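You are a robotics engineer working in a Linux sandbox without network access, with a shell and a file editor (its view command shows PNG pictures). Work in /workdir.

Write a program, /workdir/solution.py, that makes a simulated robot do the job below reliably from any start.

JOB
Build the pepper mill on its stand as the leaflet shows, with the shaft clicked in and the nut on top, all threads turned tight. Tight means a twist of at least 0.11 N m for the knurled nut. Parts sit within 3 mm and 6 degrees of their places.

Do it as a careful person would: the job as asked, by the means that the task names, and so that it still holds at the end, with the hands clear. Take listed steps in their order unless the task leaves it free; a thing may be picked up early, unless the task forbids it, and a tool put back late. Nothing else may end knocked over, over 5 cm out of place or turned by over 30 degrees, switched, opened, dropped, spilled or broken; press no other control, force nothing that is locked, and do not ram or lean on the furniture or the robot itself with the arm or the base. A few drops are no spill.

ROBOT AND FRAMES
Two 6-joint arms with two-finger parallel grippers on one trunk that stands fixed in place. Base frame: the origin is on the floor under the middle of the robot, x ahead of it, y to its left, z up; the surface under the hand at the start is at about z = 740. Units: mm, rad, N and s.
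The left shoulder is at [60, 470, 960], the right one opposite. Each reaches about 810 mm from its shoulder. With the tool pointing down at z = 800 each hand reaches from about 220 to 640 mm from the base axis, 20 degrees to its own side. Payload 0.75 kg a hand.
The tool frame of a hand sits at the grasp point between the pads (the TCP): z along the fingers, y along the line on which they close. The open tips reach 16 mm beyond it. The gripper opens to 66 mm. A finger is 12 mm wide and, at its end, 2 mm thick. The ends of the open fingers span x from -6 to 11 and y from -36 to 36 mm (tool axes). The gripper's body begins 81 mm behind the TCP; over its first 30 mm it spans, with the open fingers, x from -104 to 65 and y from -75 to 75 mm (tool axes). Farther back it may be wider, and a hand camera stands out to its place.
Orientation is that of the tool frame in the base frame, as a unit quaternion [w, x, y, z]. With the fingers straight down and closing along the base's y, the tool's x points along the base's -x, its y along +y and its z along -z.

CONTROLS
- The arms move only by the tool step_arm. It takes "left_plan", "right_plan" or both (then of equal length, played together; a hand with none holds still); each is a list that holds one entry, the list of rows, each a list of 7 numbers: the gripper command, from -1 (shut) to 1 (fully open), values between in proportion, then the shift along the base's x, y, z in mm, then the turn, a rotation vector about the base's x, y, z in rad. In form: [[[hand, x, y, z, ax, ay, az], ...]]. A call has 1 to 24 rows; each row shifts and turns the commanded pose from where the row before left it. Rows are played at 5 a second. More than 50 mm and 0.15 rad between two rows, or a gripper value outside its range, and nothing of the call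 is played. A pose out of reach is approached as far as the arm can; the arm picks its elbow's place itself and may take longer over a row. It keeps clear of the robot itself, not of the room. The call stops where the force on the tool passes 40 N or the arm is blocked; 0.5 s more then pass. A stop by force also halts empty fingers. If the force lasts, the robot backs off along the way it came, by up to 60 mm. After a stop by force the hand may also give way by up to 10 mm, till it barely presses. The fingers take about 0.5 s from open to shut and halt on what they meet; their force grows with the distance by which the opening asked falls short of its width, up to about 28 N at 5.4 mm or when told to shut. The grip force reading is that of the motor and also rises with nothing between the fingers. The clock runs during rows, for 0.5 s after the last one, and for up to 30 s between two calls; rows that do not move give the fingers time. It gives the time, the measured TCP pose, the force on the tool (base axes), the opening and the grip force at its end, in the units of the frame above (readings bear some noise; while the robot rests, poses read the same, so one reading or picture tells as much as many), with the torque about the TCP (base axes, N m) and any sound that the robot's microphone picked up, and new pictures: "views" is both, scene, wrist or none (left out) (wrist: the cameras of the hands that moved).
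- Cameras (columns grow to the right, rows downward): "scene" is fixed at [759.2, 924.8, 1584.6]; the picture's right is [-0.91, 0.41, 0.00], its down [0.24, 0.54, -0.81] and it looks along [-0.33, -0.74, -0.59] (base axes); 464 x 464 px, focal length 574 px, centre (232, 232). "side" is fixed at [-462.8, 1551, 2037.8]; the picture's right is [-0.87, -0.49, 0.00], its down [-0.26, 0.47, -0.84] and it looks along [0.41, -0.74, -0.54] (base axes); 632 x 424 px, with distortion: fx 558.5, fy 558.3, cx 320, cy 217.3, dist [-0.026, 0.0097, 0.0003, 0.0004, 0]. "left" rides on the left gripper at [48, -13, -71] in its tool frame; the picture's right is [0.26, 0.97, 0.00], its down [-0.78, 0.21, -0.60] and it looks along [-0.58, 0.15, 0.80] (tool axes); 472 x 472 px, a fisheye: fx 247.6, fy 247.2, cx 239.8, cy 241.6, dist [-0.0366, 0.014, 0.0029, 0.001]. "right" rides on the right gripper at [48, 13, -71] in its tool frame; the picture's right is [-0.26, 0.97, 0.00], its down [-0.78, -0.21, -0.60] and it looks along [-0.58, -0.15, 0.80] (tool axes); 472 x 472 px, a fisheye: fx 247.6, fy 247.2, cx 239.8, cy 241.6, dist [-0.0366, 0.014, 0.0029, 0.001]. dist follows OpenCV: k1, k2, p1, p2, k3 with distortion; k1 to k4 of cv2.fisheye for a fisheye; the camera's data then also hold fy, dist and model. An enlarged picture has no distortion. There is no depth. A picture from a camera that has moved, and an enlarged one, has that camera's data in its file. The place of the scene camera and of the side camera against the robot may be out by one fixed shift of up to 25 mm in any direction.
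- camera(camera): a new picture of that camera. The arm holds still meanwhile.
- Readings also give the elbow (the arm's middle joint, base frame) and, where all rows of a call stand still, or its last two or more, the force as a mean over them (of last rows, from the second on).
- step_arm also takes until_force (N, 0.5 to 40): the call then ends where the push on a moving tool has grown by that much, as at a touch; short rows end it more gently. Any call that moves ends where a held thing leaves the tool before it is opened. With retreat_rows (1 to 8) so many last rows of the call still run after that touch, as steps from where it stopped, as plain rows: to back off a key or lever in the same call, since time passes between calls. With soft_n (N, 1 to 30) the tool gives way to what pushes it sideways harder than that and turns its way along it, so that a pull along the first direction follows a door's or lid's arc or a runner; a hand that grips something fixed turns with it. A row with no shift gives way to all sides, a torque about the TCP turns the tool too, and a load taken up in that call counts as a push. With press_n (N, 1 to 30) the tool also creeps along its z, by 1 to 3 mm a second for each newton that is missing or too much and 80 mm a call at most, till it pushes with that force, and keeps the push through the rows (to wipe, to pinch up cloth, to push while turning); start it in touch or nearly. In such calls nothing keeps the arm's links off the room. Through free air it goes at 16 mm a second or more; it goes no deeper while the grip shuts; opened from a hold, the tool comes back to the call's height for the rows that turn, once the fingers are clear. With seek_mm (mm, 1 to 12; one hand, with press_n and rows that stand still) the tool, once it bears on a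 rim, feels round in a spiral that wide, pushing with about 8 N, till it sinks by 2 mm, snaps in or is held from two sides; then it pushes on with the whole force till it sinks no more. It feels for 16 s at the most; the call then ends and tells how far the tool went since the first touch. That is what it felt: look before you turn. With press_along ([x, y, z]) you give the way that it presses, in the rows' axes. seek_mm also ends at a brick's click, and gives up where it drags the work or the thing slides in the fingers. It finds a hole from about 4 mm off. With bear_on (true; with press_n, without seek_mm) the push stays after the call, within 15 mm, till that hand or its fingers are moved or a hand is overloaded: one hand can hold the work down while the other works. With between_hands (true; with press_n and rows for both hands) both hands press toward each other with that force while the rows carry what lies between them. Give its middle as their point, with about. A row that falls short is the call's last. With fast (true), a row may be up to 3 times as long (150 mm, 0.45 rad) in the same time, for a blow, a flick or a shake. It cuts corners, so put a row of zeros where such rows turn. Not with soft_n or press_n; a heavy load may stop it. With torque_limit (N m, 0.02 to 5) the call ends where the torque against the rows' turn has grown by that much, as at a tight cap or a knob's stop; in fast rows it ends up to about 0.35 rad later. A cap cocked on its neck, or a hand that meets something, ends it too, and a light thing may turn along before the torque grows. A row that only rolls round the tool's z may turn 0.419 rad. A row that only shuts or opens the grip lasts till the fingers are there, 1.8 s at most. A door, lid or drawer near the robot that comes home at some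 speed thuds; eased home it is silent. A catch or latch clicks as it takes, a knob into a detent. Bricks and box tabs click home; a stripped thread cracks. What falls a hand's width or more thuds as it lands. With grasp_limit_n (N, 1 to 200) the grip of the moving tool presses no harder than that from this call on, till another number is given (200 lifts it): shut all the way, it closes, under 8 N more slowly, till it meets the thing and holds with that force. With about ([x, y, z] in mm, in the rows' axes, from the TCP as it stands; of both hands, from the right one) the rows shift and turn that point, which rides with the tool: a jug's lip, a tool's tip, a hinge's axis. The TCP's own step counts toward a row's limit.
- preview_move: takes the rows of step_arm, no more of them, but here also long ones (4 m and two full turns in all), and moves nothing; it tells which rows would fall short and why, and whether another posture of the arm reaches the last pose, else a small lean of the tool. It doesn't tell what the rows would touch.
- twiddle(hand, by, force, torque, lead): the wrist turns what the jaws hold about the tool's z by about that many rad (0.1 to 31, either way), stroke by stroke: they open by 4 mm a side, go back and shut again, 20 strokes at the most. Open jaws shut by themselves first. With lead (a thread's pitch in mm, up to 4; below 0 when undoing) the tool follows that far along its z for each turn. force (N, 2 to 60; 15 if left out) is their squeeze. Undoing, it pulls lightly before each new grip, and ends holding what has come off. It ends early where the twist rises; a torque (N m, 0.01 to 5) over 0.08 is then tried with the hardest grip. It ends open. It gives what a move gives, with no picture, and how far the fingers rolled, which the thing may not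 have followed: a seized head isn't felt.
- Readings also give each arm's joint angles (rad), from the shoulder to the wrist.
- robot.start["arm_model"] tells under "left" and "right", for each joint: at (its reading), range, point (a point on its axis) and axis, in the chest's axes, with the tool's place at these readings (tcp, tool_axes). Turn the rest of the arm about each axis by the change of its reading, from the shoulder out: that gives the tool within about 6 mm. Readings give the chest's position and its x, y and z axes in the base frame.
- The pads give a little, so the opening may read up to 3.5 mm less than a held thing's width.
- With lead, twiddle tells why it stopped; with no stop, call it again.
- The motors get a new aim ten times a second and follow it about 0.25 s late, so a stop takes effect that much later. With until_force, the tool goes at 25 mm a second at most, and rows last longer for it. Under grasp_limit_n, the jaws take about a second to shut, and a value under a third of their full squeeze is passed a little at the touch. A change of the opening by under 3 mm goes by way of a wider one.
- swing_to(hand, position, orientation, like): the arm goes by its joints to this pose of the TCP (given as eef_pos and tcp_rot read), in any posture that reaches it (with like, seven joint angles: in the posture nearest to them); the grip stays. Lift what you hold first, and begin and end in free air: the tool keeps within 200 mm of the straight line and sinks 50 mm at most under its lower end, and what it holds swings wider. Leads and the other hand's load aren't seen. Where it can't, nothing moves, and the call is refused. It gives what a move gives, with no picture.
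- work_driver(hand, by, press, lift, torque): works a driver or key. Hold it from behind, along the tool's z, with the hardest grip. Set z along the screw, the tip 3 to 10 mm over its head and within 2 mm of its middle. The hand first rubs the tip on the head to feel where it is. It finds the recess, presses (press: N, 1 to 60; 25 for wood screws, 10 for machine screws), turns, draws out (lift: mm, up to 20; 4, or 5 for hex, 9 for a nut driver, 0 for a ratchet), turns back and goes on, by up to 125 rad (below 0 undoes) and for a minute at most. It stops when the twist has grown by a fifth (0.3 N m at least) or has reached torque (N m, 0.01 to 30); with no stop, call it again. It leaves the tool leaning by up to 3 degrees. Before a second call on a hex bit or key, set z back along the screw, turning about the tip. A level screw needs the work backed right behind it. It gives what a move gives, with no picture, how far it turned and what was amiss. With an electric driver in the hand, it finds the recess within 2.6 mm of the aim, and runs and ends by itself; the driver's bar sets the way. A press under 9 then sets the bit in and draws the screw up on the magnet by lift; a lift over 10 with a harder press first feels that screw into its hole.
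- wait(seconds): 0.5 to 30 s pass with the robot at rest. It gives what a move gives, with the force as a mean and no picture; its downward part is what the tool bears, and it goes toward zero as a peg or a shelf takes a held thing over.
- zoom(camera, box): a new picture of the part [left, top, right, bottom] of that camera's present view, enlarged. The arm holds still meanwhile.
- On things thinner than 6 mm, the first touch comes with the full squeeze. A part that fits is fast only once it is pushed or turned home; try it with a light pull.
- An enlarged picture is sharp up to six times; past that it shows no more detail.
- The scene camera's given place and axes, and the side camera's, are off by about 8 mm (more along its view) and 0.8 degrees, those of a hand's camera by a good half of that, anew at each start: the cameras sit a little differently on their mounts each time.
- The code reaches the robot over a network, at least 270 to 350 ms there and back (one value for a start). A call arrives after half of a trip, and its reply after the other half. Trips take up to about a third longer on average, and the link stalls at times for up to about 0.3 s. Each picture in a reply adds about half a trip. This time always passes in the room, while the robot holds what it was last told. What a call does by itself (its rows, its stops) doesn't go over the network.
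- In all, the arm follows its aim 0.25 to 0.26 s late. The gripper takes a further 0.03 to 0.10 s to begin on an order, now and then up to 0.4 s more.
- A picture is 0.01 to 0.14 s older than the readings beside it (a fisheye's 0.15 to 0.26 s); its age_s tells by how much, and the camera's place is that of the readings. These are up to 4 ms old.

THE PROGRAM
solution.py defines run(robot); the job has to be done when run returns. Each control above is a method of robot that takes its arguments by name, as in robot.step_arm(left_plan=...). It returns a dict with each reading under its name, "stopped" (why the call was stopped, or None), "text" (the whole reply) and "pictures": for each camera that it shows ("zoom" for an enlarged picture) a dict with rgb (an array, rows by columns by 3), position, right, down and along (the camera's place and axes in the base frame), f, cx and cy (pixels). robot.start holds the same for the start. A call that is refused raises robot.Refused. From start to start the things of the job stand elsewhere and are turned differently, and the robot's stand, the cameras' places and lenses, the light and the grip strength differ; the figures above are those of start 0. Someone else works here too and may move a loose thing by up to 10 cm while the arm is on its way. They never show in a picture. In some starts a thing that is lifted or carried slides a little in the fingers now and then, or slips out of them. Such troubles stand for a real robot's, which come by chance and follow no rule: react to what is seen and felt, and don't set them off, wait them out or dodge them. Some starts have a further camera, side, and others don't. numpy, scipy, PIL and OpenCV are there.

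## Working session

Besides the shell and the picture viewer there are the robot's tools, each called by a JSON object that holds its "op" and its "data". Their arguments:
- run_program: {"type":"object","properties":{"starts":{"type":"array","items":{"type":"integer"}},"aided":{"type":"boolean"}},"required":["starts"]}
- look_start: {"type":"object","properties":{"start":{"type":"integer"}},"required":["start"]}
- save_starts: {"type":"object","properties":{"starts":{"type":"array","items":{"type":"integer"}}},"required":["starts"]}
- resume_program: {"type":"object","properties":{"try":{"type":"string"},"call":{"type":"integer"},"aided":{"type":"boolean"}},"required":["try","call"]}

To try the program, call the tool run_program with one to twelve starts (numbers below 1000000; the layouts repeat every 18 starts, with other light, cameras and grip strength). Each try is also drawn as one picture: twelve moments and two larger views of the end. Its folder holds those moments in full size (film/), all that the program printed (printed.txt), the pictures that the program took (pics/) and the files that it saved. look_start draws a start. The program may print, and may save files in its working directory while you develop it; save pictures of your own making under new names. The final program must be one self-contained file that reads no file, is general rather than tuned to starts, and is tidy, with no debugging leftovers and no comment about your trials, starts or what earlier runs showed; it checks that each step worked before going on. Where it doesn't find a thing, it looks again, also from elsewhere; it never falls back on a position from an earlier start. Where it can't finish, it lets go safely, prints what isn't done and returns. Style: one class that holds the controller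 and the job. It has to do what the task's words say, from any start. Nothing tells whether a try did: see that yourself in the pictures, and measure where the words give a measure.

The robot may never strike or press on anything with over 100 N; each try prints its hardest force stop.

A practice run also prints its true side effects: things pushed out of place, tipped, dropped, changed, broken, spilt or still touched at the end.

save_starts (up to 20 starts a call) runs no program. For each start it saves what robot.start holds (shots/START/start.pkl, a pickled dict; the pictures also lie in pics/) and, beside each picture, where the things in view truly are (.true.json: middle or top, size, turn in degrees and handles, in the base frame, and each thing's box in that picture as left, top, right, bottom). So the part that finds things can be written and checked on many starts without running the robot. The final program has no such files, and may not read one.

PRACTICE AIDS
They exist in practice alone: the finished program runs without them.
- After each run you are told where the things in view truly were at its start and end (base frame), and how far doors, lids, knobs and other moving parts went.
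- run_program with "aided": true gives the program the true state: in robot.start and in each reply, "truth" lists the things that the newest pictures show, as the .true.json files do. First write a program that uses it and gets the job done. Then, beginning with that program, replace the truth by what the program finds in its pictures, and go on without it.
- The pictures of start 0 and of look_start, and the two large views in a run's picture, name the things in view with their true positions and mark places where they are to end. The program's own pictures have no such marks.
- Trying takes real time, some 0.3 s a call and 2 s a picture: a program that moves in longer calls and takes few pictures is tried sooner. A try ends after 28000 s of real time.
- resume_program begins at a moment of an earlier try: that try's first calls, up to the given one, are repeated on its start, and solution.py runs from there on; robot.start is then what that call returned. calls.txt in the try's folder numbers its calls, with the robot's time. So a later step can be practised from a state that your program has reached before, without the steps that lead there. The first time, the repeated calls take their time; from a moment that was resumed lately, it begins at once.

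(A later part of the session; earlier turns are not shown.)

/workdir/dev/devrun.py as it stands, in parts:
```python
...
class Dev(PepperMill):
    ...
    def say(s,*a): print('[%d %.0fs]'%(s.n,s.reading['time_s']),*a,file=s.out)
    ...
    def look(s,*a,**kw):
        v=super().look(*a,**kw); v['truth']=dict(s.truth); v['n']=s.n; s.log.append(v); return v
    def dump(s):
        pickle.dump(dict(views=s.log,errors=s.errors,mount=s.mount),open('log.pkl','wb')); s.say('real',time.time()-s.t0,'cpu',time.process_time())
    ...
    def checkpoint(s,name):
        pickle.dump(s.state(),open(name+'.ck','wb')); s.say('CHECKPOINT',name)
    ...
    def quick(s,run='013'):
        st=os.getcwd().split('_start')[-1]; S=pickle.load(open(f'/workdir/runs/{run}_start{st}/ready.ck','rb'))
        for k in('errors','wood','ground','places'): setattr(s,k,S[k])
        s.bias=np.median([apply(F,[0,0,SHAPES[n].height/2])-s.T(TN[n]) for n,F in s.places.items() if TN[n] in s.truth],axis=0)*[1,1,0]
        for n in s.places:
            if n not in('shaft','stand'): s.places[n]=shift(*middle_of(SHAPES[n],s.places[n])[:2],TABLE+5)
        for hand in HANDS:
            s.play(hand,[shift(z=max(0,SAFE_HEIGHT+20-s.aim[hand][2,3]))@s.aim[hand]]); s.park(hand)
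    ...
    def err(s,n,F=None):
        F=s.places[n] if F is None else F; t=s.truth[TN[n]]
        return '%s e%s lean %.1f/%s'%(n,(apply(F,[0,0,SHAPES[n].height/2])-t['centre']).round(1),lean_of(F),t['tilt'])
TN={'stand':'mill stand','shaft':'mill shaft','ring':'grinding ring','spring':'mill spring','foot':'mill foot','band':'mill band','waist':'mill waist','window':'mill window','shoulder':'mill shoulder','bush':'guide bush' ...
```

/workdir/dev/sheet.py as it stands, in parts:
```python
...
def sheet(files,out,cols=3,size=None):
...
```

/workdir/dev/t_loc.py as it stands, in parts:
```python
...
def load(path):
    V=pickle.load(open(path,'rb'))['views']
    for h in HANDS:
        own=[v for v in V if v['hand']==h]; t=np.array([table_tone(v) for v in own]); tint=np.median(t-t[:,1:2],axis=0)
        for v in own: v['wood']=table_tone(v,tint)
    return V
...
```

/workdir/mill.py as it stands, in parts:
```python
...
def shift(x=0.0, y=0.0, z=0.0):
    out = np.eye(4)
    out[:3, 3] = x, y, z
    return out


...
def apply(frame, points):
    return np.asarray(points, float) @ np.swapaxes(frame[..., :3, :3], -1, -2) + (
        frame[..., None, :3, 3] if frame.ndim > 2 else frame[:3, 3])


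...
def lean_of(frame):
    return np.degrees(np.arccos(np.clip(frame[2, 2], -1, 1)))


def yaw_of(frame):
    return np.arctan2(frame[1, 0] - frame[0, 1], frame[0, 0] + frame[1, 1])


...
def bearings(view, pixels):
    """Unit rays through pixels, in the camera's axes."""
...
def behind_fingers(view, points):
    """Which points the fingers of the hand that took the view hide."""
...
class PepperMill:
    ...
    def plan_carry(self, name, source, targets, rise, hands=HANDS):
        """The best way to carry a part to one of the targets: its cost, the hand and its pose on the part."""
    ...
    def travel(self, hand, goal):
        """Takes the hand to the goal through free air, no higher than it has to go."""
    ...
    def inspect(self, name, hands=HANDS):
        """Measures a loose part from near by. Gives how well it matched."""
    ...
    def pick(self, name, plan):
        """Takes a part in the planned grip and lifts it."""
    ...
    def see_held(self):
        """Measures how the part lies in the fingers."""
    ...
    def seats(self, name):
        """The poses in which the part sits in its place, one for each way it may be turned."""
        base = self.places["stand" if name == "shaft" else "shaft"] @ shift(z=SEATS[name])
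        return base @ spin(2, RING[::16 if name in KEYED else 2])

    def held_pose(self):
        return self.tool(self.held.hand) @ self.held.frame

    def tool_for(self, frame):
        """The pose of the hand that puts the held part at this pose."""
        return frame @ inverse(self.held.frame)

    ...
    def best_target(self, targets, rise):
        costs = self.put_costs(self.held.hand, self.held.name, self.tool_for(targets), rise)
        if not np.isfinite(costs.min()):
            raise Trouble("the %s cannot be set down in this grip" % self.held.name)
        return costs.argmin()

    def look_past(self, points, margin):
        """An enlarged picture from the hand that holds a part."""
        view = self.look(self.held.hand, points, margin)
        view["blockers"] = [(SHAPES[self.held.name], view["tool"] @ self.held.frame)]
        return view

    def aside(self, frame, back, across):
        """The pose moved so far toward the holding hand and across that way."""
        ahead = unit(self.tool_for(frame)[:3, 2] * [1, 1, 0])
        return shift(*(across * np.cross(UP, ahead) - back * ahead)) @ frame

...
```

```bash
cd /workdir && cat src/n_plan.py src/o_pick.py src/p_put.py; cat dev/devrun.py dev/lib.py; cat solution.py
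```

```text
    # -------------------------------------------------------------- planning

    def clearance(self, hand, q, spheres, ignored=()):
        """How far the arm keeps from all things in each posture, in units of its doubt."""
        _, fore, wrist, tool = links(hand, true_joints(hand, q, self.errors[hand]))
        share = np.linspace(0, 1, 6)[:, None]
        points = np.concatenate([apply(tool, spheres[:, :3]),
                                 fore[:, None, :3, 3] * share + wrist[:, None, :3, 3] * (1 - share)], 1)
        radius, doubt = np.vstack([spheres[:, 3:], [[40, 4]] * len(share)]).T
        return ((self.distance(points, ignored) - radius) / doubt).min(1)

    def distance(self, points, ignored=()):
        """How far each point lies from the nearest thing, up to 90 mm."""
        flat = points.reshape(-1, 3)
        nearest = np.minimum(flat[:, 2] - self.ground.levels[cell_of(flat)] - (self.table_level - TABLE), 90)
        x, y, z = flat.T.copy()
        obstacles = [(board, self.table_level - TABLE) for board in self.ground.boards]
        obstacles += [(obstacle, 0) for name, frame in self.places.items() if name not in ignored
                      for obstacle in part_obstacles(name, frame)]
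        for obstacle, rise in obstacles:
            low, high = obstacle.low - 90, obstacle.high + 90
            close = np.flatnonzero((z < high[2]) & (y > low[1]) & (y < high[1]) & (x > low[0]) & (x < high[0]))
            nearest[close] = np.minimum(nearest[close], distance_to(obstacle, flat[close] - rise * UP))
        return nearest.reshape(points.shape[:-1])

    def costs(self, hand, path, opening, ignored=()):
        """How awkward or tight each of many ways is; the first axis of path runs along the ways."""
        q = self.joints_for(hand, np.array(path), 1)
        cost = posture_cost(q).max(0) + np.nan_to_num(np.abs(np.diff(q, axis=0)) ** 2).sum((0, -1))
        spheres, room = hand_spheres(opening), np.full(cost.shape, 30.0)
        for postures in q[np.argsort([tools[..., 2, 3].mean() for tools in path])]:
            free = (cost < 20) & (room > 0.5)
            if free.any():
                room[free] = np.minimum(room[free], self.clearance(hand, postures[free], spheres, ignored))
        return np.where((cost < 20) & (room > 0.5), cost + 6 / np.maximum(room, 0.5), np.inf)

    def pick_costs(self, hand, name, tools):
        path = [backed_off(name, tools, distance) for distance in (0, 25, HOVER)]
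        return self.costs(hand, path, opening_for(name), [name])

    def put_costs(self, hand, name, tools, rise):
        """The same for lowering a part by rise to these poses of the hand and leaving it there."""
        path = [tools @ shift(z=-45)] + [shift(z=z) @ tools for z in (0, rise / 2, rise)]
        return self.costs(hand, path, GRIPS[name][0] + 8, [name])

    def plan_carry(self, name, source, targets, rise, hands=HANDS):
        """The best way to carry a part to one of the targets: its cost, the hand and its pose on the part."""
        way_costs, ways = (np.array(column) for column in zip(*grips_on(name)))
        grips = spin(2, RING[::16 if name == "shaft" else 2])[:, None] @ ways
        if name == "spring":
            grips = np.vstack([grips, shift(z=SHAPES[name].height) @ spin(0, np.pi) @ grips])
        plans = []
        for hand in hands:
            put = self.put_costs(hand, name, targets[:, None, None] @ (grips if name in KEYED else grips[:1]), rise)
            total = np.broadcast_to(way_costs + put.min(0), grips.shape[:2]).copy()
            usable = np.isfinite(total)
            total[usable] += self.pick_costs(hand, name, source @ grips[usable])
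            best = np.unravel_index(total.argmin(), total.shape)
            plans.append(SimpleNamespace(cost=total[best], hand=hand, grip=grips[best], upright=np.eye(4) if name in KEYED
                                         else grips[best] @ inverse(ways[best[1]])))
        return min(plans, key=lambda plan: plan.cost)

    def travel(self, hand, goal):
        """Takes the hand to the goal through free air, no higher than it has to go."""
        spheres, ignored = hand_spheres(self.opening(hand)), []
        if self.held and self.held.hand == hand:
            spheres, ignored = np.vstack([spheres, part_spheres(self.held.name, self.held.frame)]), [self.held.name]
        ends = np.array([self.tool(hand), goal])
        first, last = self.joints(hand), self.joints_for(hand, goal, 1)
        if not within_range(last, 0.03):
            raise Trouble("a pose is out of reach")
        stops = [[], []]
        for options, end in zip(stops, ends):
            inward = unit((shoulder_of(hand) - end[:3, 3]) * [1, 1, 0])
            for rise, back in itertools.product((40, 90, 150, 220, 290), (0, 70, 140)):
                q = self.joints_for(hand, shift(*(rise * UP + back * inward)) @ end, 1)
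                if within_range(q) and end[2, 3] + rise < SAFE_HEIGHT + 110:
                    options.append((rise + back, [q]))
            options.append((0, []))
        routes = sorted(((a + b + 60 * len(up + down), [first] + up + down + [last])
                         for (a, up), (b, down) in itertools.product(*stops)), key=lambda route: route[0])
        at_ends = np.minimum(0.75 * self.clearance(hand, np.array([first, last]), spheres, ignored), 8)
        known = {}

        def margin(a, b):
            if (id(a), id(b)) not in known:
                path = np.linspace(a, b, int(np.abs(a - b).max() / 0.03) + 4)
                places = forward(hand, path)[:, :3, 3]
                away = [np.linalg.norm(places - end, axis=1) for end in forward(hand, [first, last])[:, :3, 3]]
                needed = np.minimum(np.minimum(at_ends[0] + away[0] / 15, at_ends[1] + away[1] / 15), 8)
                known[id(a), id(b)] = (self.clearance(hand, path, spheres, ignored) - needed).min()
            return known[id(a), id(b)]

        route = next((r for _, r in routes if all(margin(a, b) > 0 for a, b in itertools.pairwise(r))), None)
        route = route or max((r for _, r in routes), key=lambda r: min(margin(*leg) for leg in itertools.pairwise(r)))
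        for q in route[1:]:
            if self.swing(hand, q):
                raise Trouble("the arm was stopped on its way")

    def take_turn(self, hand):
        """Gets the other arm out of this one's way."""
        other = OTHER[hand]
        if np.abs(self.joints(other) - PARK).max() > 0.1:
            self.travel(other, self.tool_at(other, PARK))

    # -------------------------------------------------------------- taking a part

    def viewpoints(self, hand, point, distance):
        """Poses of the hand from which its camera sees the point: (cost, pose, direction to the camera)."""
        eye = self.eye(hand)
        ways = [(hand_turn(heading, lean), eye[:3, :3] @ [0, -np.sin(off), np.cos(off)])
                for heading in RING[::4] for lean in (0, 20, 42) for off in (0, 0.45)]
        tools = np.array([shift(*(point - apply(turn, eye[:3, 3] + distance * ray))) @ turn for turn, ray in ways])
        costs = self.costs(hand, [tools], MAX_OPENING)
        travel = np.abs(self.joints_for(hand, tools, 1) - self.joints(hand)).sum(1)
        return costs + 0.3 * np.nan_to_num(travel), tools, unit((tools @ eye)[:, :3, 3] - point)

    def close_views(self, points, margin, hands=HANDS):
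        """Two enlarged pictures of these points, a slanting one and one from another side."""
        points = np.reshape(points, (-1, 3))
        middle, views, first = points.mean(0), [], None
        self.open_hands()
        for _ in range(2):
            options = []
            for hand, distance in itertools.product(hands, (170, 220, 300)):
                costs, tools, towards = self.viewpoints(hand, middle, distance)
                if first is None:
                    costs += 12 * np.abs(towards[:, 2] - 0.72)
                else:
                    costs += 20 * np.abs(np.arccos(np.clip(towards @ first, -1, 1)) - 0.75) ** 2
                    costs += 10 * np.maximum(0.72 - towards[:, 2], 0)
                for k in np.argsort(costs)[:6]:
                    sight = middle + towards[k] * np.arange(45, distance - 30, 6)[:, None]
                    blocked = 6 * (self.distance(sight) < 8).any()
                    options.append((costs[k] + distance / 40 + blocked, hand, tools[k], towards[k]))
            cost, hand, tool, first = min(options, key=lambda option: option[0])
            if not np.isfinite(cost):
                raise Trouble("no close view of %.0f, %.0f" % tuple(middle[:2]))
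            hands = [hand]
            self.take_turn(hand)
            self.travel(hand, tool)
            views.append(self.look(hand, points, margin))
        return views

    def open_hands(self):
        for hand in HANDS:
            if self.grip[hand] < 1 and not (self.held and self.held.hand == hand):
                self.set_jaws(hand, MAX_OPENING)

    def inspect(self, name, hands=HANDS):
        """Measures a loose part from near by. Gives how well it matched."""
        shape, frame = SHAPES[name], self.places[name]
        spot = middle_of(shape, frame)
        views = self.close_views(spot, shape.radius + (25 if name != "stand" else 0), hands)
        frame = measure(name, frame, views)
        score = evidence(shape, frame, views)
        for view in views:
            view["fit"] = (name, frame)
        self.places[name] = frame
        self.table_level = TABLE + 2.5 * at_rest(shape, frame)
        return score

    def pick(self, name, plan):
        """Takes a part in the planned grip and lifts it."""
        hand, shape = plan.hand, SHAPES[name]
        self.take_turn(hand)
        frame = self.places[name]
        self.travel(hand, backed_off(name, frame @ plan.grip, HOVER))
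        view = self.look(hand, middle_of(shape, frame), shape.radius + 12)
        frame, _ = fit(shape, frame, [view], near(frame, (2, 2, 0.7), 0.02), (2.5, 1.8, 1.2, 0.8, 0.5, 0.4))
        self.say("pick", name, "moved", gap(self.places[name], frame), evidence(shape, frame, [view]))
        view["fit"] = (name, frame)
        tool = frame @ plan.grip
        self.set_jaws(hand, opening_for(name))
        self.line(hand, backed_off(name, tool, 22 if name == "shaft" else shape.height / 2 + 12))
        self.line(hand, backed_off(name, tool, 2), 7)
        self.settle(hand, tool, 1.0, tries=4)
        self.where(hand, "at grip", tool)
        self.set_jaws(hand, 0)
        self.where(hand, "shut", tool)
        self.held = SimpleNamespace(hand=hand, name=name, frame=inverse(self.tool(hand)) @ frame @ plan.upright)
        self.line(hand, shift(z=45) @ self.tool(hand))
        self.where(hand, "lifted")
        del self.places[name]

    def see_held(self):
        """Measures how the part lies in the fingers."""
        hand, name, before = self.held.hand, self.held.name, self.held.frame
        shape, tool = SHAPES[name], self.tool(hand)
        view = self.look(hand, middle_of(shape, tool @ before), shape.radius + 8)
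        frame, share = fit(shape, view["tool"] @ before, [view], near(view["tool"] @ before, (3, 3, 1.5), 0.05),
                           (2.5, 1.8, 1.2, 0.8, 0.5, 0.4, 0.3), slack=0.0003)
        self.held.frame = inverse(view["tool"]) @ frame
        self.say("in hand", name, gap(before, self.held.frame), share, evidence(shape, frame, [view]))
        view["fit"] = (name, frame)

    # -------------------------------------------------------------- putting a part in its place

    def seats(self, name):
        """The poses in which the part sits in its place, one for each way it may be turned."""
        base = self.places["stand" if name == "shaft" else "shaft"] @ shift(z=SEATS[name])
        return base @ spin(2, RING[::16 if name in KEYED else 2])

    def held_pose(self):
        return self.tool(self.held.hand) @ self.held.frame

    def tool_for(self, frame):
        """The pose of the hand that puts the held part at this pose."""
        return frame @ inverse(self.held.frame)

    def hold_at(self, frame, within):
        return self.settle(self.held.hand, self.tool_for(frame), within, self.held.frame[:3, 3])

    def best_target(self, targets, rise):
        costs = self.put_costs(self.held.hand, self.held.name, self.tool_for(targets), rise)
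        if not np.isfinite(costs.min()):
            raise Trouble("the %s cannot be set down in this grip" % self.held.name)
        return costs.argmin()

    def look_past(self, points, margin):
        """An enlarged picture from the hand that holds a part."""
        view = self.look(self.held.hand, points, margin)
        view["blockers"] = [(SHAPES[self.held.name], view["tool"] @ self.held.frame)]
        return view

    def aside(self, frame, back, across):
        """The pose moved so far toward the holding hand and across that way."""
        ahead = unit(self.tool_for(frame)[:3, 2] * [1, 1, 0])
        return shift(*(across * np.cross(UP, ahead) - back * ahead)) @ frame

    def let_go(self):
        """Opens the fingers a little and draws them back."""
        hand, name = self.held.hand, self.held.name
        self.places[name], self.held = self.held_pose(), None
        self.set_jaws(hand, self.opening(hand) + 10)
        self.line(hand, self.tool(hand) @ shift(z=-45), 9)

from lib import *
class Dev(PepperMill):
    def __init__(s,robot,ck=None):
        s.log=[]; s.truth={t['name']:t for t in robot.start.get('truth',[])}; s.out=open('log.txt','w',buffering=1); s.t0=time.time(); s.n=0
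        if ck: s.robot=robot; s.reading=robot.start; s.restore(ck)
        else: super().__init__(robot)
    def say(s,*a): print('[%d %.0fs]'%(s.n,s.reading['time_s']),*a,file=s.out)
    def call(s,control,**kw):
        try: r=super().call(control,**kw); s.n+=1
        except s.robot.Refused as e: s.n+=1; s.say('REFUSED',control,e,np.round(kw.get('position',0)),np.round(kw.get('like',0),2),s.joints('left'),s.joints('right')); raise
        for t in r.get('truth',[]) or []: s.truth[t['name']]=t
        if r.get('stopped'): s.say('STOPPED',control,r['stopped'])
        if 'left_eef_pos' in r:
            extra=[l for l in r['text'].split('\n') if not l.startswith(('left_','right_','time_s','chest','left joints','right joints'))]
            if extra: s.say(control,extra)
        return r
    def look(s,*a,**kw):
        v=super().look(*a,**kw); v['truth']=dict(s.truth); v['n']=s.n; s.log.append(v); return v
    def dump(s):
        pickle.dump(dict(views=s.log,errors=s.errors,mount=s.mount),open('log.pkl','wb')); s.say('real',time.time()-s.t0,'cpu',time.process_time())
    def state(s):
        return {k:v for k,v in s.__dict__.items() if k not in('robot','out','log','t0','reading')}
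    def checkpoint(s,name):
        pickle.dump(s.state(),open(name+'.ck','wb')); s.say('CHECKPOINT',name)
    def restore(s,path):
        s.__dict__.update(pickle.load(open(path,'rb')))
    def T(s,name): return np.array(s.truth[name]['centre'])
    def where(s,h,tag='',goal=None):
        t=s.tool(h); r=s.reading
        s.say(tag,h,t[:3,3].round(1),'' if goal is None else (gap(goal,t)*[1,1,1,57.3,57.3,57.3]).round(1),'F',r[h+'_force'],'M',r[h+'_torque'],'o',r[h+'_opening'],r[h+'_grip_force'])
    def quick(s,run='013'):
        st=os.getcwd().split('_start')[-1]; S=pickle.load(open(f'/workdir/runs/{run}_start{st}/ready.ck','rb'))
        for k in('errors','wood','ground','places'): setattr(s,k,S[k])
        s.bias=np.median([apply(F,[0,0,SHAPES[n].height/2])-s.T(TN[n]) for n,F in s.places.items() if TN[n] in s.truth],axis=0)*[1,1,0]
        for n in s.places:
            if n not in('shaft','stand'): s.places[n]=shift(*middle_of(SHAPES[n],s.places[n])[:2],TABLE+5)
        for hand in HANDS:
            s.play(hand,[shift(z=max(0,SAFE_HEIGHT+20-s.aim[hand][2,3]))@s.aim[hand]]); s.park(hand)
    def cheat(s,n):
        if n not in('shaft','stand') and TN[n] in s.truth: s.places[n]=shift(*(s.T(TN[n])+s.bias)[:2],TABLE+5)
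    def err(s,n,F=None):
        F=s.places[n] if F is None else F; t=s.truth[TN[n]]
        return '%s e%s lean %.1f/%s'%(n,(apply(F,[0,0,SHAPES[n].height/2])-t['centre']).round(1),lean_of(F),t['tilt'])
TN={'stand':'mill stand','shaft':'mill shaft','ring':'grinding ring','spring':'mill spring','foot':'mill foot','band':'mill band','waist':'mill waist','window':'mill window','shoulder':'mill shoulder','bush':'guide bush','plate':'drive plate','head':'mill head','nut':'knurled nut'}
import sys,pickle,time,glob,os,json
sys.path.insert(0,'/workdir/dev')
for _f in sorted(glob.glob('/workdir/src/*.py')): pass
exec(compile(''.join(open(_f).read() for _f in sorted(glob.glob('/workdir/src/*.py'))),'/workdir/mill.py','exec'))
open('/workdir/mill.py','w').write(''.join(open(_f).read() for _f in sorted(glob.glob('/workdir/src/*.py'))))
from sheet import sheet
np.set_printoptions(precision=2,suppress=True,linewidth=200)
import sys; sys.path.insert(0,'/workdir/dev')
from devrun import *
import traceback
def run(robot):
    d=Dev(robot)
    try:
        d.quick()
        for n in sorted(SHAPES,key=lambda n:d.places[n][1,3]):
            try:
                d.cheat(n); t=time.process_time(); k=len(d.log); s=d.inspect(n); d.say(d.err(n),'score %.2f'%s,d.log[-1]['hand'],'level %.1f'%d.table_level,'cpu %.1f'%(time.process_time()-t))
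                for v in d.log[k:]: v['fit']=(n,d.places[n])
            except Exception: d.say(traceback.format_exc())
    finally: d.dump()
```

```bash
cd /workdir && ls; ls start0/pics; cat dev/lay.py dev/show.py dev/fits.py dev/mkck.py dev/sheet.py; python3 dev/lay.py; cat start0/pics/000_scene.json | head -50
```

```text
dev
mill.py
pics
runs
shots
solution.py
src
start0
v
000_left.json
000_left.png
000_right.json
000_right.png
000_scene.json
000_scene.png
000_side.json
000_side.png
import json,glob,sys,numpy as np
def layout(n):
    T={}
    for f in sorted(glob.glob(f'/workdir/shots/{n}/**/*.true.json',recursive=True)):
        j=json.load(open(f)); j=j if isinstance(j,list) else j.get('things',j)
        for t in j: T[t['name']]=t
    return T
if __name__=='__main__':
  for n in range(18):
    T=layout(n); c=T['mill stand']['centre']
    d=[np.hypot(c[0]-60,c[1]-s*470) for s in(1,-1)]
    print(n,'stand',c[:2],'d L/R %.0f %.0f'%tuple(d),'|',' '.join('%s(%d,%d%s)'%(k.split()[-1][:4],*t['centre'][:2],'' if t['tilt']<2 else ',t%d'%t['tilt']) for k,t in T.items() if 'tilt' in t and k.split()[-1] in('shaft','ring','spring','foot','band','waist','window','shoulder','bush','plate','head','nut')))
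from lib import *
# show.py run idx... : sheet of views
V=pickle.load(open(f'runs/{sys.argv[1]}/log.pkl','rb'))['views']
cols=int(sys.argv[2]); size=int(sys.argv[3])
idx=[]
for a in sys.argv[4:]:
    idx+=list(range(*map(int,a.split(':')))) if ':' in a else [int(a)]
ims=[]
for i in idx:
    im=np.ascontiguousarray(V[i]['rgb']); im=cv2.putText(im.copy(),str(i),(4,18),0,.6,(255,255,0),1); ims.append(im)
sheet(ims,'v/a.png',cols,size)
from prof import *
# fits.py run cols size idx... : views with their fitted shapes
V=pickle.load(open(f'runs/{sys.argv[1]}/log.pkl','rb'))['views']
cols=int(sys.argv[2]); size=int(sys.argv[3]); idx=[]
for a in sys.argv[4:]: idx+=list(range(len(V)))[slice(*[int(x) if x else None for x in a.split(':')])] if ':' in a else [int(a)]
ims=[]
for i in idx:
    v=V[i]; im=np.ascontiguousarray((255*(v['rgb']/255.)**.8).astype(np.uint8))
    fits=v.get('fit',[]); fits=[fits] if isinstance(fits,tuple) else fits
    for n,F in fits: draw(v,SHAPES[n] if isinstance(n,str) else n,F,im=im)
    cv2.putText(im,'%d %s'%(i,v.get('n','')),(4,18),0,.6,(255,255,0),1); ims.append(im)
sheet(ims,'v/a.png',cols,size)
# builds ready.ck (survey checkpoint + map + places from truth/vision) for runs
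from t_loc import *
for st in sys.argv[2:]:
    d=f'runs/{sys.argv[1]}_start{st}/'; V=load(d+'log.pkl')[:34]; S=pickle.load(open(d+'survey.ck','rb')); T=V[-1]['truth']
    S['wood']={h:np.median([v['wood'] for v in V[:22] if v['hand']==h],axis=0) for h in HANDS}
    g=table_map(V); P={}
    for n,tn in TN.items():
        c=np.array(T[tn]['centre']); spot=c.copy()
        if n=='shaft': spot=np.array({'5':[483,-460,760],'7':[365,-128,760]}.get(st,[c[0],c[1],760]),float)
        vs=best_views(V,spot,3)
        P[n]=max([locate(n,spot,vs,fr,12) for fr in resting_poses(n)[:2 if T[tn]['tilt']>60 else 1]],key=lambda x:x[0])[1]
        print(n,(apply(P[n],[0,0,SHAPES[n].height/2])-c).round(),round(lean_of(P[n])),T[tn]['tilt'],end='; ')
    g.levels=ground_levels(g,P['stand']); S.update(ground=g,places=P,table_level=TABLE,built=[],held=None)
    pickle.dump(S,open(d+'ready.ck','wb')); print('\n',st,open(d+'calls.txt').read().split('\n')[-2],flush=True)
import sys,glob
from PIL import Image,ImageDraw
def sheet(files,out,cols=3,size=None):
    ims=[Image.open(f).convert('RGB') if isinstance(f,str) else Image.fromarray(f) for f in files]
    w=size or max(i.width for i in ims); 
    im=Image.new('RGB',(w*cols,w*((len(ims)+cols-1)//cols)))
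    for k,i in enumerate(ims):
        sc=w/max(i.size); i=i.resize((int(i.width*sc),int(i.height*sc)),Image.LANCZOS)
        if isinstance(files[k],str): ImageDraw.Draw(i).text((3,3),files[k].split('/')[-1],fill=(255,255,0))
        im.paste(i,((k%cols)*w,(k//cols)*w))
    im.save(out)
if __name__=='__main__':
    cols=int(sys.argv[1]); size=int(sys.argv[2])
    sheet(sys.argv[3:],'/workdir/v/a.png',cols,size or None)
0 stand [557.0, -150.0] d L/R 795 591 | ring(462,-639) spri(388,-18) foot(568,283,t13) band(322,145) wais(460,26) wind(353,288,t18) shou(589,14) bush(325,-235) plat(493,-422) head(308,-79) shaf(554,-305) nut(390,-253)
1 stand [379.0, -143.0] d L/R 691 457 | ring(319,-363,t39) spri(262,-175) foot(367,237) band(343,-21) wais(516,-133) wind(450,366,t18) shou(531,106,t16) bush(429,-393) plat(453,-285) head(558,246,t16) shaf(310,-464) nut(266,-358)
2 stand [520.0, -49.0] d L/R 694 624 | ring(357,-31) spri(529,-185) foot(564,73) band(375,149,t15) wais(323,248) wind(491,388) shou(318,388) bush(398,-159) plat(618,-338) head(467,170) shaf(422,-556) nut(523,-227)
3 stand [510.0, 46.0] d L/R 618 685 | ring(372,19) spri(460,-447) foot(591,309) band(497,549) wais(313,132) wind(308,440) shou(491,173) bush(384,-407) plat(296,-243) head(410,252) shaf(329,-125) nut(534,-83)
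4 stand [505.0, 27.0] d L/R 628 667 | ring(587,-222) spri(562,-403) foot(530,523,t16) band(310,152) wais(308,448) wind(595,434) shou(384,457) bush(367,-303) plat(508,-103) head(556,307,t22) shaf(586,-110) nut(469,-429)
5 stand [552.0, 4.0] d L/R 678 683 | ring(503,-308) spri(414,-404) foot(592,325) band(529,506) wais(332,85) wind(464,342) shou(323,342) bush(315,-131) plat(286,-208) head(320,247) shaf(483,-544,t96) nut(428,-162)
6 stand [582.0, -17.0] d L/R 714 691 | ring(587,-392) spri(500,-539) foot(493,304) band(314,369) wais(494,394) wind(330,186) shou(312,-3) bush(326,-505) plat(485,-310) head(587,308) shaf(498,-201) nut(308,-150)
7 stand [448.0, 75.0] d L/R 554 669 | ring(360,-72) spri(647,-283) foot(441,593) band(458,378) wais(557,240,t14) wind(633,549) shou(535,324) bush(637,-69) plat(589,-265) head(636,115) shaf(271,-139,t108) nut(628,-363)
8 stand [359.0, -121.0] d L/R 662 460 | ring(559,-496) spri(265,-334) foot(523,293,t17) band(535,-12) wais(273,89) wind(342,281) shou(427,297) bush(460,-263,t31) plat(424,-374) head(505,173) shaf(387,-558) nut(539,-329,t180)
9 stand [356.0, -65.0] d L/R 611 502 | ring(317,-310) spri(427,-538) foot(501,439) band(306,141) wais(389,98,t19) wind(594,165) shou(589,299) bush(563,-151) plat(465,-201) head(593,56) shaf(587,-365) nut(392,30)
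10 stand [363.0, 36.0] d L/R 529 590 | ring(484,-244) spri(326,-331) foot(559,448,t17) band(470,497) wais(521,-29) wind(320,303) shou(382,551) bush(579,-209) plat(320,-383) head(341,396,t13) shaf(327,-205) nut(402,151)
11 stand [439.0, 19.0] d L/R 589 619 | ring(562,-156) spri(570,-394,t90) foot(396,491) band(602,300,t13) wais(594,-58) wind(597,408,t13) shou(319,215) bush(454,-489) plat(487,-256) head(319,374) shaf(479,-140) nut(405,-287)
12 stand [553.0, 77.0] d L/R 630 736 | ring(350,-31) spri(435,-22) foot(591,226) band(432,392) wais(344,110) wind(585,392) shou(465,251,t20) bush(494,-284) plat(300,-297) head(320,442) shaf(556,-404) nut(362,-253)
13 stand [581.0, -103.0] d L/R 774 637 | ring(390,-404) spri(317,-354) foot(365,232) band(316,-3) wais(596,297) wind(594,178,t17) shou(352,-156) bush(325,-539) plat(341,-235) head(469,225) shaf(592,-531) nut(587,-378,t180)
14 stand [371.0, 41.0] d L/R 530 598 | ring(407,-401) spri(585,-379) foot(496,362) band(314,267) wais(437,165) wind(587,442) shou(586,270) bush(544,-157,t31) plat(459,-398) head(439,278) shaf(313,-209) nut(432,-131)
15 stand [464.0, 58.0] d L/R 577 665 | ring(304,-453) spri(405,-112) foot(567,421,t13) band(343,329,t13) wais(573,221) wind(471,498) shou(325,-84) bush(288,-211) plat(350,-195) head(310,206) shaf(426,-321) nut(399,-216)
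16 stand [368.0, 14.0] d L/R 550 574 | ring(327,-141) spri(401,-143) foot(580,216) band(597,61) wais(593,-75) wind(488,400) shou(444,251) bush(572,-522) plat(513,-296,t42) head(324,233) shaf(316,-482) nut(439,-242)
17 stand [471.0, 14.0] d L/R 614 635 | ring(567,-453) spri(519,-267) foot(390,506) band(314,13) wais(540,140,t13) wind(330,341) shou(392,235) bush(324,-414) plat(576,-214) head(522,269) shaf(334,-148) nut(460,108)
{"position": [759.2, 924.8, 1584.6], "right": [-0.9132, 0.4074, 0.0], "down": [0.2415, 0.5414, -0.8054], "along": [-0.3281, -0.7355, -0.5928], "f": 574.2, "cx": 232.0, "cy": 232.0, "age_s": 0.08}
```

View /workdir/start0/pics/000_scene.png

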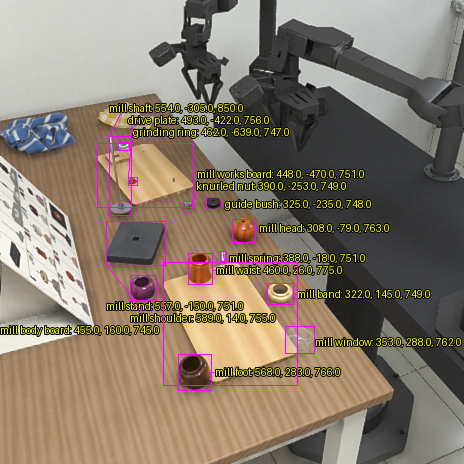

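```bash
cd /workdir; python3 - <<'E'
import json,glob
f=sorted(glob.glob('/workdir/shots/0/**/*.true.json',recursive=True))
print(f)
j=json.load(open(f[2])); j=j if isinstance(j,list) else j.get('things',j)
for t in j: print(t)
E
ls v pics
```

```text
['/workdir/shots/0/pics/000_left.true.json', '/workdir/shots/0/pics/000_right.true.json', '/workdir/shots/0/pics/000_scene.true.json', '/workdir/shots/0/pics/000_side.true.json']
{'name': 'mill stand', 'centre': [557.0, -150.0, 751.0], 'size': [140.0, 110.0, 22.0], 'yaw': -121.0, 'tilt': 0, 'foot_top_z': [740.0, 762.0], 'box': [106, 221, 165, 265]}
{'name': 'grinding ring', 'centre': [462.0, -639.0, 747.0], 'size': [32.0, 32.0, 14.0], 'yaw': -92.0, 'tilt': 0, 'foot_top_z': [740.0, 754.0], 'box': [118, 142, 129, 150]}
{'name': 'mill spring', 'centre': [388.0, -18.0, 751.0], 'size': [12.0, 12.0, 22.0], 'yaw': 174.0, 'tilt': 0, 'foot_top_z': [740.0, 762.0], 'box': [220, 251, 225, 261]}
{'name': 'mill foot', 'centre': [568.0, 283.0, 766.0], 'size': [56.0, 56.0, 41.0], 'yaw': -135.0, 'tilt': 13, 'foot_top_z': [737.0, 794.0], 'box': [178, 354, 211, 390]}
{'name': 'mill band', 'centre': [322.0, 145.0, 749.0], 'size': [55.0, 55.0, 19.0], 'yaw': 23.0, 'tilt': 0, 'foot_top_z': [740.0, 759.0], 'box': [267, 283, 293, 304]}
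{'name': 'mill waist', 'centre': [460.0, 26.0, 775.0], 'size': [53.0, 53.0, 50.0], 'yaw': -86.0, 'tilt': 0, 'foot_top_z': [750.0, 800.0], 'box': [188, 253, 212, 284]}
{'name': 'mill window', 'centre': [353.0, 288.0, 762.0], 'size': [54.0, 54.0, 29.0], 'yaw': -141.0, 'tilt': 18, 'foot_top_z': [736.0, 787.0], 'box': [285, 326, 314, 353]}
{'name': 'mill shoulder', 'centre': [589.0, 14.0, 755.0], 'size': [56.0, 56.0, 30.0], 'yaw': 65.0, 'tilt': 0, 'foot_top_z': [740.0, 770.0], 'box': [130, 275, 156, 300]}
{'name': 'guide bush', 'centre': [325.0, -235.0, 748.0], 'size': [39.0, 39.0, 16.0], 'yaw': 147.0, 'tilt': 0, 'foot_top_z': [740.0, 756.0], 'box': [206, 197, 221, 209]}
{'name': 'drive plate', 'centre': [493.0, -422.0, 756.0], 'size': [26.0, 26.0, 12.0], 'yaw': -123.0, 'tilt': 0, 'foot_top_z': [750.0, 762.0], 'box': [128, 177, 137, 185]}
{'name': 'mill head', 'centre': [308.0, -79.0, 763.0], 'size': [56.0, 56.0, 46.0], 'yaw': -95.0, 'tilt': 0, 'foot_top_z': [740.0, 785.0], 'box': [232, 219, 255, 242]}
{'name': 'mill shaft', 'centre': [554.0, -305.0, 850.0], 'size': [52.0, 52.0, 220.0], 'yaw': 153.0, 'tilt': 0, 'foot_top_z': [740.0, 960.0], 'box': [109, 136, 131, 215]}
{'name': 'knurled nut', 'centre': [390.0, -253.0, 749.0], 'size': [22.0, 22.0, 18.0], 'yaw': 12.0, 'tilt': 0, 'foot_top_z': [740.0, 758.0], 'box': [183, 201, 192, 209]}
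{'name': 'mill body board', 'centre': [455.0, 160.0, 745.0], 'size': [300.0, 180.0, 10.0], 'yaw': -90.0, 'tilt': 0, 'foot_top_z': [740.0, 750.0], 'box': [163, 262, 297, 385]}
{'name': 'mill works board', 'centre': [448.0, -470.0, 751.0], 'size': [300.0, 180.0, 22.0], 'yaw': -83.0, 'tilt': 0, 'foot_top_z': [740.0, 762.0], 'box': [97, 143, 193, 207]}
pics:

v:
a.png
b.png
sc0.png
sc1.png
sc2.png
```

```bash
cd /workdir && cat > solution.py <<'E'
import sys; sys.path.insert(0,'/workdir/dev')
from devrun import *
import traceback
def run(robot):
    d=Dev(robot)
    try:
        d.quick()
        for n in('stand','shaft'):
            s=d.inspect(n); d.say(d.err(n),'score %.2f'%s,np.degrees(yaw_of(d.places[n])),d.truth[TN[n]]['yaw'])
        d.checkpoint('seen')
        targets=d.seats('shaft')
        plan=d.plan_carry('shaft',d.places['shaft'],targets,40)
        d.say('plan',plan.cost,plan.hand,plan.grip[:3,3],180-lean_of(plan.grip))
        d.pick('shaft',plan)
        d.say(d.truth['mill shaft'])
        d.see_held()
        d.checkpoint('held')
        k=d.best_target(targets,40); seat=targets[k]; h=plan.hand
        d.travel(h,d.tool_for(d.aside(shift(z=35)@seat,0,45)))
        st=d.places['stand']
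        v=d.look_past([apply(st,[0,0,22]),d.held_pose()[:3,3]],35); v['fit']=[('stand',st),('shaft',d.held_pose())]
        d.say(d.truth['mill shaft'], d.held_pose())
        d.look(h)
        d.checkpoint('over')
    except Exception: d.say(traceback.format_exc())
    finally: d.dump()
E
```

```text
(no output)
```

{"op": "run_program", "data": {"starts": [0,9], "aided": true}}

```text
start 0: the program ran to its end; ended at 55 s after 38 calls; force stops 0; side effects: pm shaft is still touched; picture: runs/015_start0/film.png
truly, at the start (base frame, mm): mill stand middle [557.0, -150.0, 751.0], turned -121.0 degrees; grinding ring middle [462.0, -639.0, 747.0], turned -92.0 degrees; mill spring middle [388.0, -18.0, 751.0], turned 174.0 degrees; mill foot middle [568.0, 283.0, 766.0], turned -135.0 degrees; mill band middle [322.0, 145.0, 749.0], turned 23.0 degrees; mill waist middle [460.0, 26.0, 775.0], turned -86.0 degrees; mill window middle [353.0, 288.0, 762.0], turned -141.0 degrees; mill shoulder middle [589.0, 14.0, 755.0], turned 65.0 degrees; guide bush middle [325.0, -235.0, 748.0], turned 147.0 degrees; drive plate middle [493.0, -422.0, 756.0], turned -123.0 degrees; mill head middle [308.0, -79.0, 763.0], turned -95.0 degrees; mill shaft middle [554.0, -305.0, 850.0], turned 153.0 degrees; knurled nut middle [390.0, -253.0, 749.0], turned 12.0 degrees; mill body board middle [455.0, 160.0, 745.0], turned -90.0 degrees; mill works board middle [448.0, -470.0, 751.0], turned -83.0 degrees
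truly, at the end (base frame, mm): mill stand middle [557.0, -150.0, 751.0], turned -121.0 degrees; grinding ring middle [462.0, -639.0, 747.0], turned -92.0 degrees; mill spring middle [388.0, -18.0, 751.0], turned 174.0 degrees; mill foot middle [568.0, 283.0, 766.0], turned -135.0 degrees; mill band middle [322.0, 145.0, 749.0], turned 23.0 degrees; mill waist middle [460.0, 26.0, 775.0], turned -86.0 degrees; mill window middle [353.0, 288.0, 762.0], turned -141.0 degrees; mill shoulder middle [589.0, 14.0, 755.0], turned 65.0 degrees; guide bush middle [325.0, -235.0, 748.0], turned 147.0 degrees; drive plate middle [493.0, -422.0, 756.0], turned -123.0 degrees; mill head middle [308.0, -79.0, 763.0], turned -95.0 degrees; mill shaft middle [519.0, -113.0, 873.0], turned -122.0 degrees; knurled nut middle [390.0, -253.0, 749.0], turned 12.0 degrees; pepper mill leaflet middle [795.0, -130.0, 873.0], turned -93.0 degrees; mill body board middle [455.0, 160.0, 745.0], turned -90.0 degrees; mill works board middle [448.0, -470.0, 751.0], turned -83.0 degrees
/workdir/mill.py:1368: RuntimeWarning: Mean of empty slice.
  for postures in q[np.argsort([tools[..., 2, 3].mean() for tools in path])]:
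  ret = ret.dtype.type(ret / rcount)

start 9: the program ran to its end; ended at 47 s after 32 calls; force stops 0; side effects: pm shaft is still touched; picture: runs/015_start9/film.png
truly, at the start (base frame, mm): mill stand middle [356.0, -65.0, 751.0], turned -178.0 degrees; grinding ring middle [317.0, -310.0, 747.0], turned 126.0 degrees; mill spring middle [427.0, -538.0, 751.0], turned 179.0 degrees; mill foot middle [501.0, 439.0, 760.0], turned -165.0 degrees; mill band middle [306.0, 141.0, 749.0], turned 5.0 degrees; mill waist middle [389.0, 98.0, 772.0], turned 144.0 degrees; mill window middle [594.0, 165.0, 754.0], turned 160.0 degrees; mill shoulder middle [589.0, 299.0, 755.0], turned 78.0 degrees; guide bush middle [563.0, -151.0, 748.0], turned -64.0 degrees; drive plate middle [465.0, -201.0, 756.0], turned 174.0 degrees; mill head middle [593.0, 56.0, 763.0], turned -134.0 degrees; mill shaft middle [587.0, -365.0, 850.0], turned -128.0 degrees; knurled nut middle [392.0, 30.0, 749.0], turned -152.0 degrees; mill body board middle [455.0, 260.0, 745.0], turned -90.0 degrees; mill works board middle [430.0, -347.0, 751.0], turned -92.0 degrees
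truly, at the end (base frame, mm): mill stand middle [356.0, -65.0, 751.0], turned -178.0 degrees; grinding ring middle [317.0, -310.0, 747.0], turned 126.0 degrees; mill spring middle [427.0, -538.0, 751.0], turned 179.0 degrees; mill foot middle [501.0, 439.0, 760.0], turned -165.0 degrees; mill band middle [306.0, 141.0, 749.0], turned 5.0 degrees; mill waist middle [389.0, 98.0, 772.0], turned 144.0 degrees; mill window middle [594.0, 165.0, 754.0], turned 160.0 degrees; mill shoulder middle [589.0, 299.0, 755.0], turned 78.0 degrees; guide bush middle [563.0, -151.0, 748.0], turned -64.0 degrees; drive plate middle [465.0, -201.0, 756.0], turned 174.0 degrees; mill head middle [593.0, 56.0, 763.0], turned -134.0 degrees; mill shaft middle [350.0, -27.0, 887.0], turned -94.0 degrees; knurled nut middle [392.0, 30.0, 749.0], turned -152.0 degrees; mill body board middle [455.0, 260.0, 745.0], turned -90.0 degrees; mill works board middle [430.0, -347.0, 751.0], turned -92.0 degrees
```

```bash
cd /workdir && cat runs/015_start0/log.txt; echo; cat runs/015_start9/log.txt; rm -f v/a.png; python3 dev/fits.py 015_start0 4 400 0:
```

```text
[12 16s] stand e[5.5 3.3 1.5] lean 0.1/0 score 0.38 59.509581198430936 -121.0
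[20 27s] shaft e[ 4.2  1.3 -0.6] lean 0.6/1 score 0.39 -39.69888641168561 153.0
[20 27s] CHECKPOINT seen
[20 27s] plan 2.8764439338841115 right [-5.77 -0.   50.99] 40.0
[24 34s] pick shaft moved [-0.06 -0.29  0.31 -0.01  0.01  0.24] 0.44353244083794163
[30 43s] at grip right [ 554.2 -299.2  790.4] [-0.3  0.2 -0.3 -0.1  0.1 -0. ] F [7.0, 4.2, -7.5] M [-0.2, -0.01, -0.14] o 29.9 0.0
[31 45s] shut right [ 554.1 -299.2  790.6] [-0.4  0.2 -0.1  0.1  0.  -0.1] F [5.9, 3.5, -0.2] M [-0.05, -0.03, 0.05] o 4.4 28.1
[32 46s] lifted right [ 553.1 -299.1  830.9]  F [-2.4, 0.0, -7.8] M [0.17, -0.11, 0.2] o 4.4 27.7
[32 46s] {'name': 'mill shaft', 'centre': [554.0, -304.0, 891.0], 'size': [52.0, 52.0, 220.0], 'yaw': 153.0, 'tilt': 1, 'foot_top_z': [780.0, 1001.0]}
[33 46s] in hand shaft [1.23 0.99 1.44 0.04 0.09 0.01] 0.4394631733935349 0.11615004720567149
[33 46s] CHECKPOINT held
[37 54s] {'name': 'mill shaft', 'centre': [520.0, -113.0, 873.0], 'size': [52.0, 52.0, 220.0], 'yaw': -122.0, 'tilt': 8, 'foot_top_z': [760.0, 986.0]} [[   0.5    -0.86    0.03  521.91]
 [   0.86    0.5     0.02 -123.66]
 [  -0.04    0.01    1.    762.62]
 [   0.      0.      0.      1.  ]]
[38 54s] CHECKPOINT over
[38 54s] real 141.00451278686523 cpu 4.54129203

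[11 14s] stand e[ 3.1 -1.7  1.4] lean 0.5/0 score 0.40 -178.36544126236478 -178.0
[17 24s] shaft e[ 3.  -3.5 -0.4] lean 0.5/0 score 0.43 -37.95050951028673 -128.0
[17 24s] CHECKPOINT seen
[17 24s] plan 2.527081773811103 right [-5.77 -0.   50.99] 40.0
[21 32s] pick shaft moved [ 0.39  0.53 -0.77 -0.03 -0.04  0.2 ] 0.42619445260647126
[25 39s] at grip right [ 582.9 -363.8  789.5] [-0.1 -0.1  0.  -0.1  0.   0.4] F [-8.3, -3.0, 3.3] M [0.15, -0.01, 0.21] o 30.0 0.0
[26 40s] shut right [ 583.9 -364.5  789. ] [ 0.9 -0.8 -0.5 -0.1 -0.  -0.2] F [-8.9, -4.4, 3.7] M [0.25, 0.05, 0.13] o 4.3 28.6
[27 42s] lifted right [ 582.6 -365.8  830.8]  F [-0.6, -0.9, -7.6] M [0.12, -0.04, 0.23] o 4.3 27.3
[27 42s] {'name': 'mill shaft', 'centre': [587.0, -366.0, 892.0], 'size': [52.0, 52.0, 220.0], 'yaw': -117.0, 'tilt': 1, 'foot_top_z': [781.0, 1002.0]}
[28 42s] in hand shaft [ 1.88  1.91 -6.12  0.02 -0.12 -0.12] 0.6457726475788129 0.15301313279550285
[28 42s] CHECKPOINT held
[31 46s] {'name': 'mill shaft', 'centre': [350.0, -27.0, 887.0], 'size': [52.0, 52.0, 220.0], 'yaw': -94.0, 'tilt': 5, 'foot_top_z': [774.0, 1000.0]} [[  1.    -0.03   0.01 358.23]
 [  0.03   1.     0.   -23.91]
 [ -0.01  -0.     1.   782.52]
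 [  0.     0.     0.     1.  ]]
[32 46s] CHECKPOINT over
[32 46s] real 111.80344414710999 cpu 4.044894627
```

View /workdir/v/a.png

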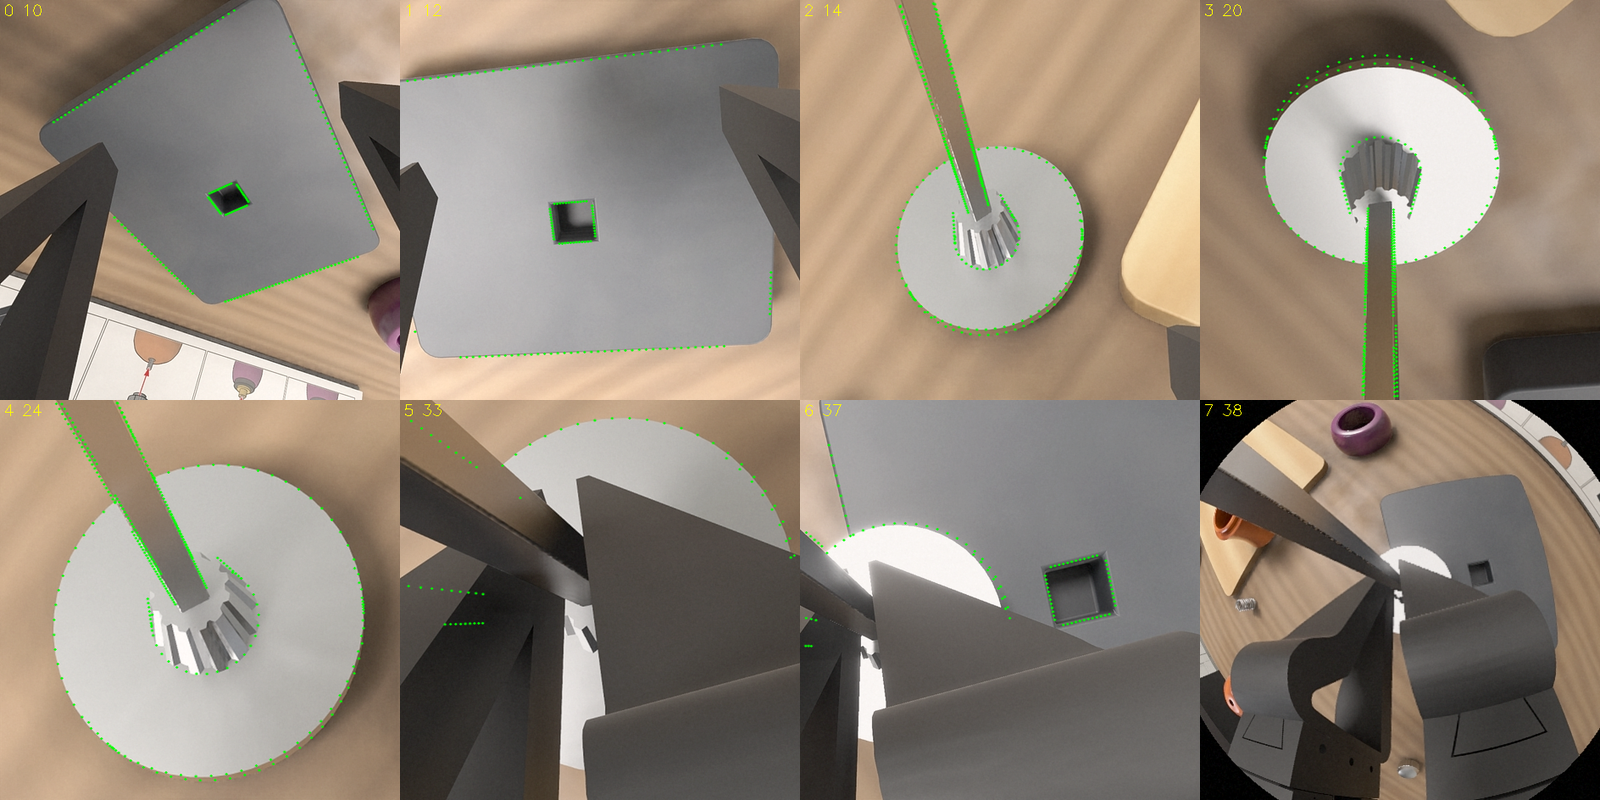

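```bash
cd /workdir && cat dev/fing.py; cat > dev/t_fing.py <<'E'
from prof import *
V=pickle.load(open(f'runs/{sys.argv[1]}/log.pkl','rb'))['views']
ims=[]
for i in map(int,sys.argv[2:]):
    v=V[i]; S=2 if v.get('model')=='fisheye' else 1
    im=cv2.resize((255*(v['rgb']/255.)**.6).astype(np.uint8),None,fx=S,fy=S,interpolation=cv2.INTER_CUBIC)
    H,W=v['rgb'].shape[:2]
    px=np.dstack(np.meshgrid((np.arange(W*S)+.5)/S-.5,(np.arange(H*S)+.5)/S-.5))
    m=behind_fingers(v,apply(v['frame'],bearings(v,px)*300)).astype(np.uint8)
    im[(m-cv2.erode(m,np.ones((3,3))))>0]=(0,255,0)
    ims.append(im)
sheet(ims,'v/a.png',2,944)
E
rm v/a.png; python3 dev/t_fing.py 015_start0 7 5
```

```text
import sys; sys.path.insert(0,'/workdir/dev')
from lib import *
out=[]
def finger(o,s):
    P=np.array([[-6,0,16],[11,0,16],[11,2.5,16],[-6,2.5,16],[-25,0,-60],[28,0,-60],[28,22,-60],[-25,22,-60]],float)
    P[:,1]=s*(P[:,1]+o/2); return P
E_=[(0,1),(1,2),(2,3),(3,0),(4,5),(5,6),(6,7),(7,4),(0,4),(1,5),(2,6),(3,7)]
for st,i in((9,3),(9,14),(0,3),(5,14)):
    L=pickle.load(open(f'runs/008_start{st}/log.pkl','rb')); v=L['views'][i]; k=2
    im=cv2.resize((255*(v['rgb']/255.)**.5).astype(np.uint8),None,fx=k,fy=k,interpolation=cv2.INTER_CUBIC)
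    for s in(-1,1):
        P=apply(v['tool'],finger(v['opening'],s))
        for a,b in E_:
            uv=(project(v,np.linspace(P[a],P[b],20))+.5)*k-.5
            cv2.polylines(im,[np.round(uv*8).astype(np.int32)],False,(0,255,0),1,cv2.LINE_AA,3)
    out.append(im[380:])
im=np.vstack([np.hstack(out[:2]),np.hstack(out[2:])]); cv2.imwrite('v/a.png',im[...,::-1])
```

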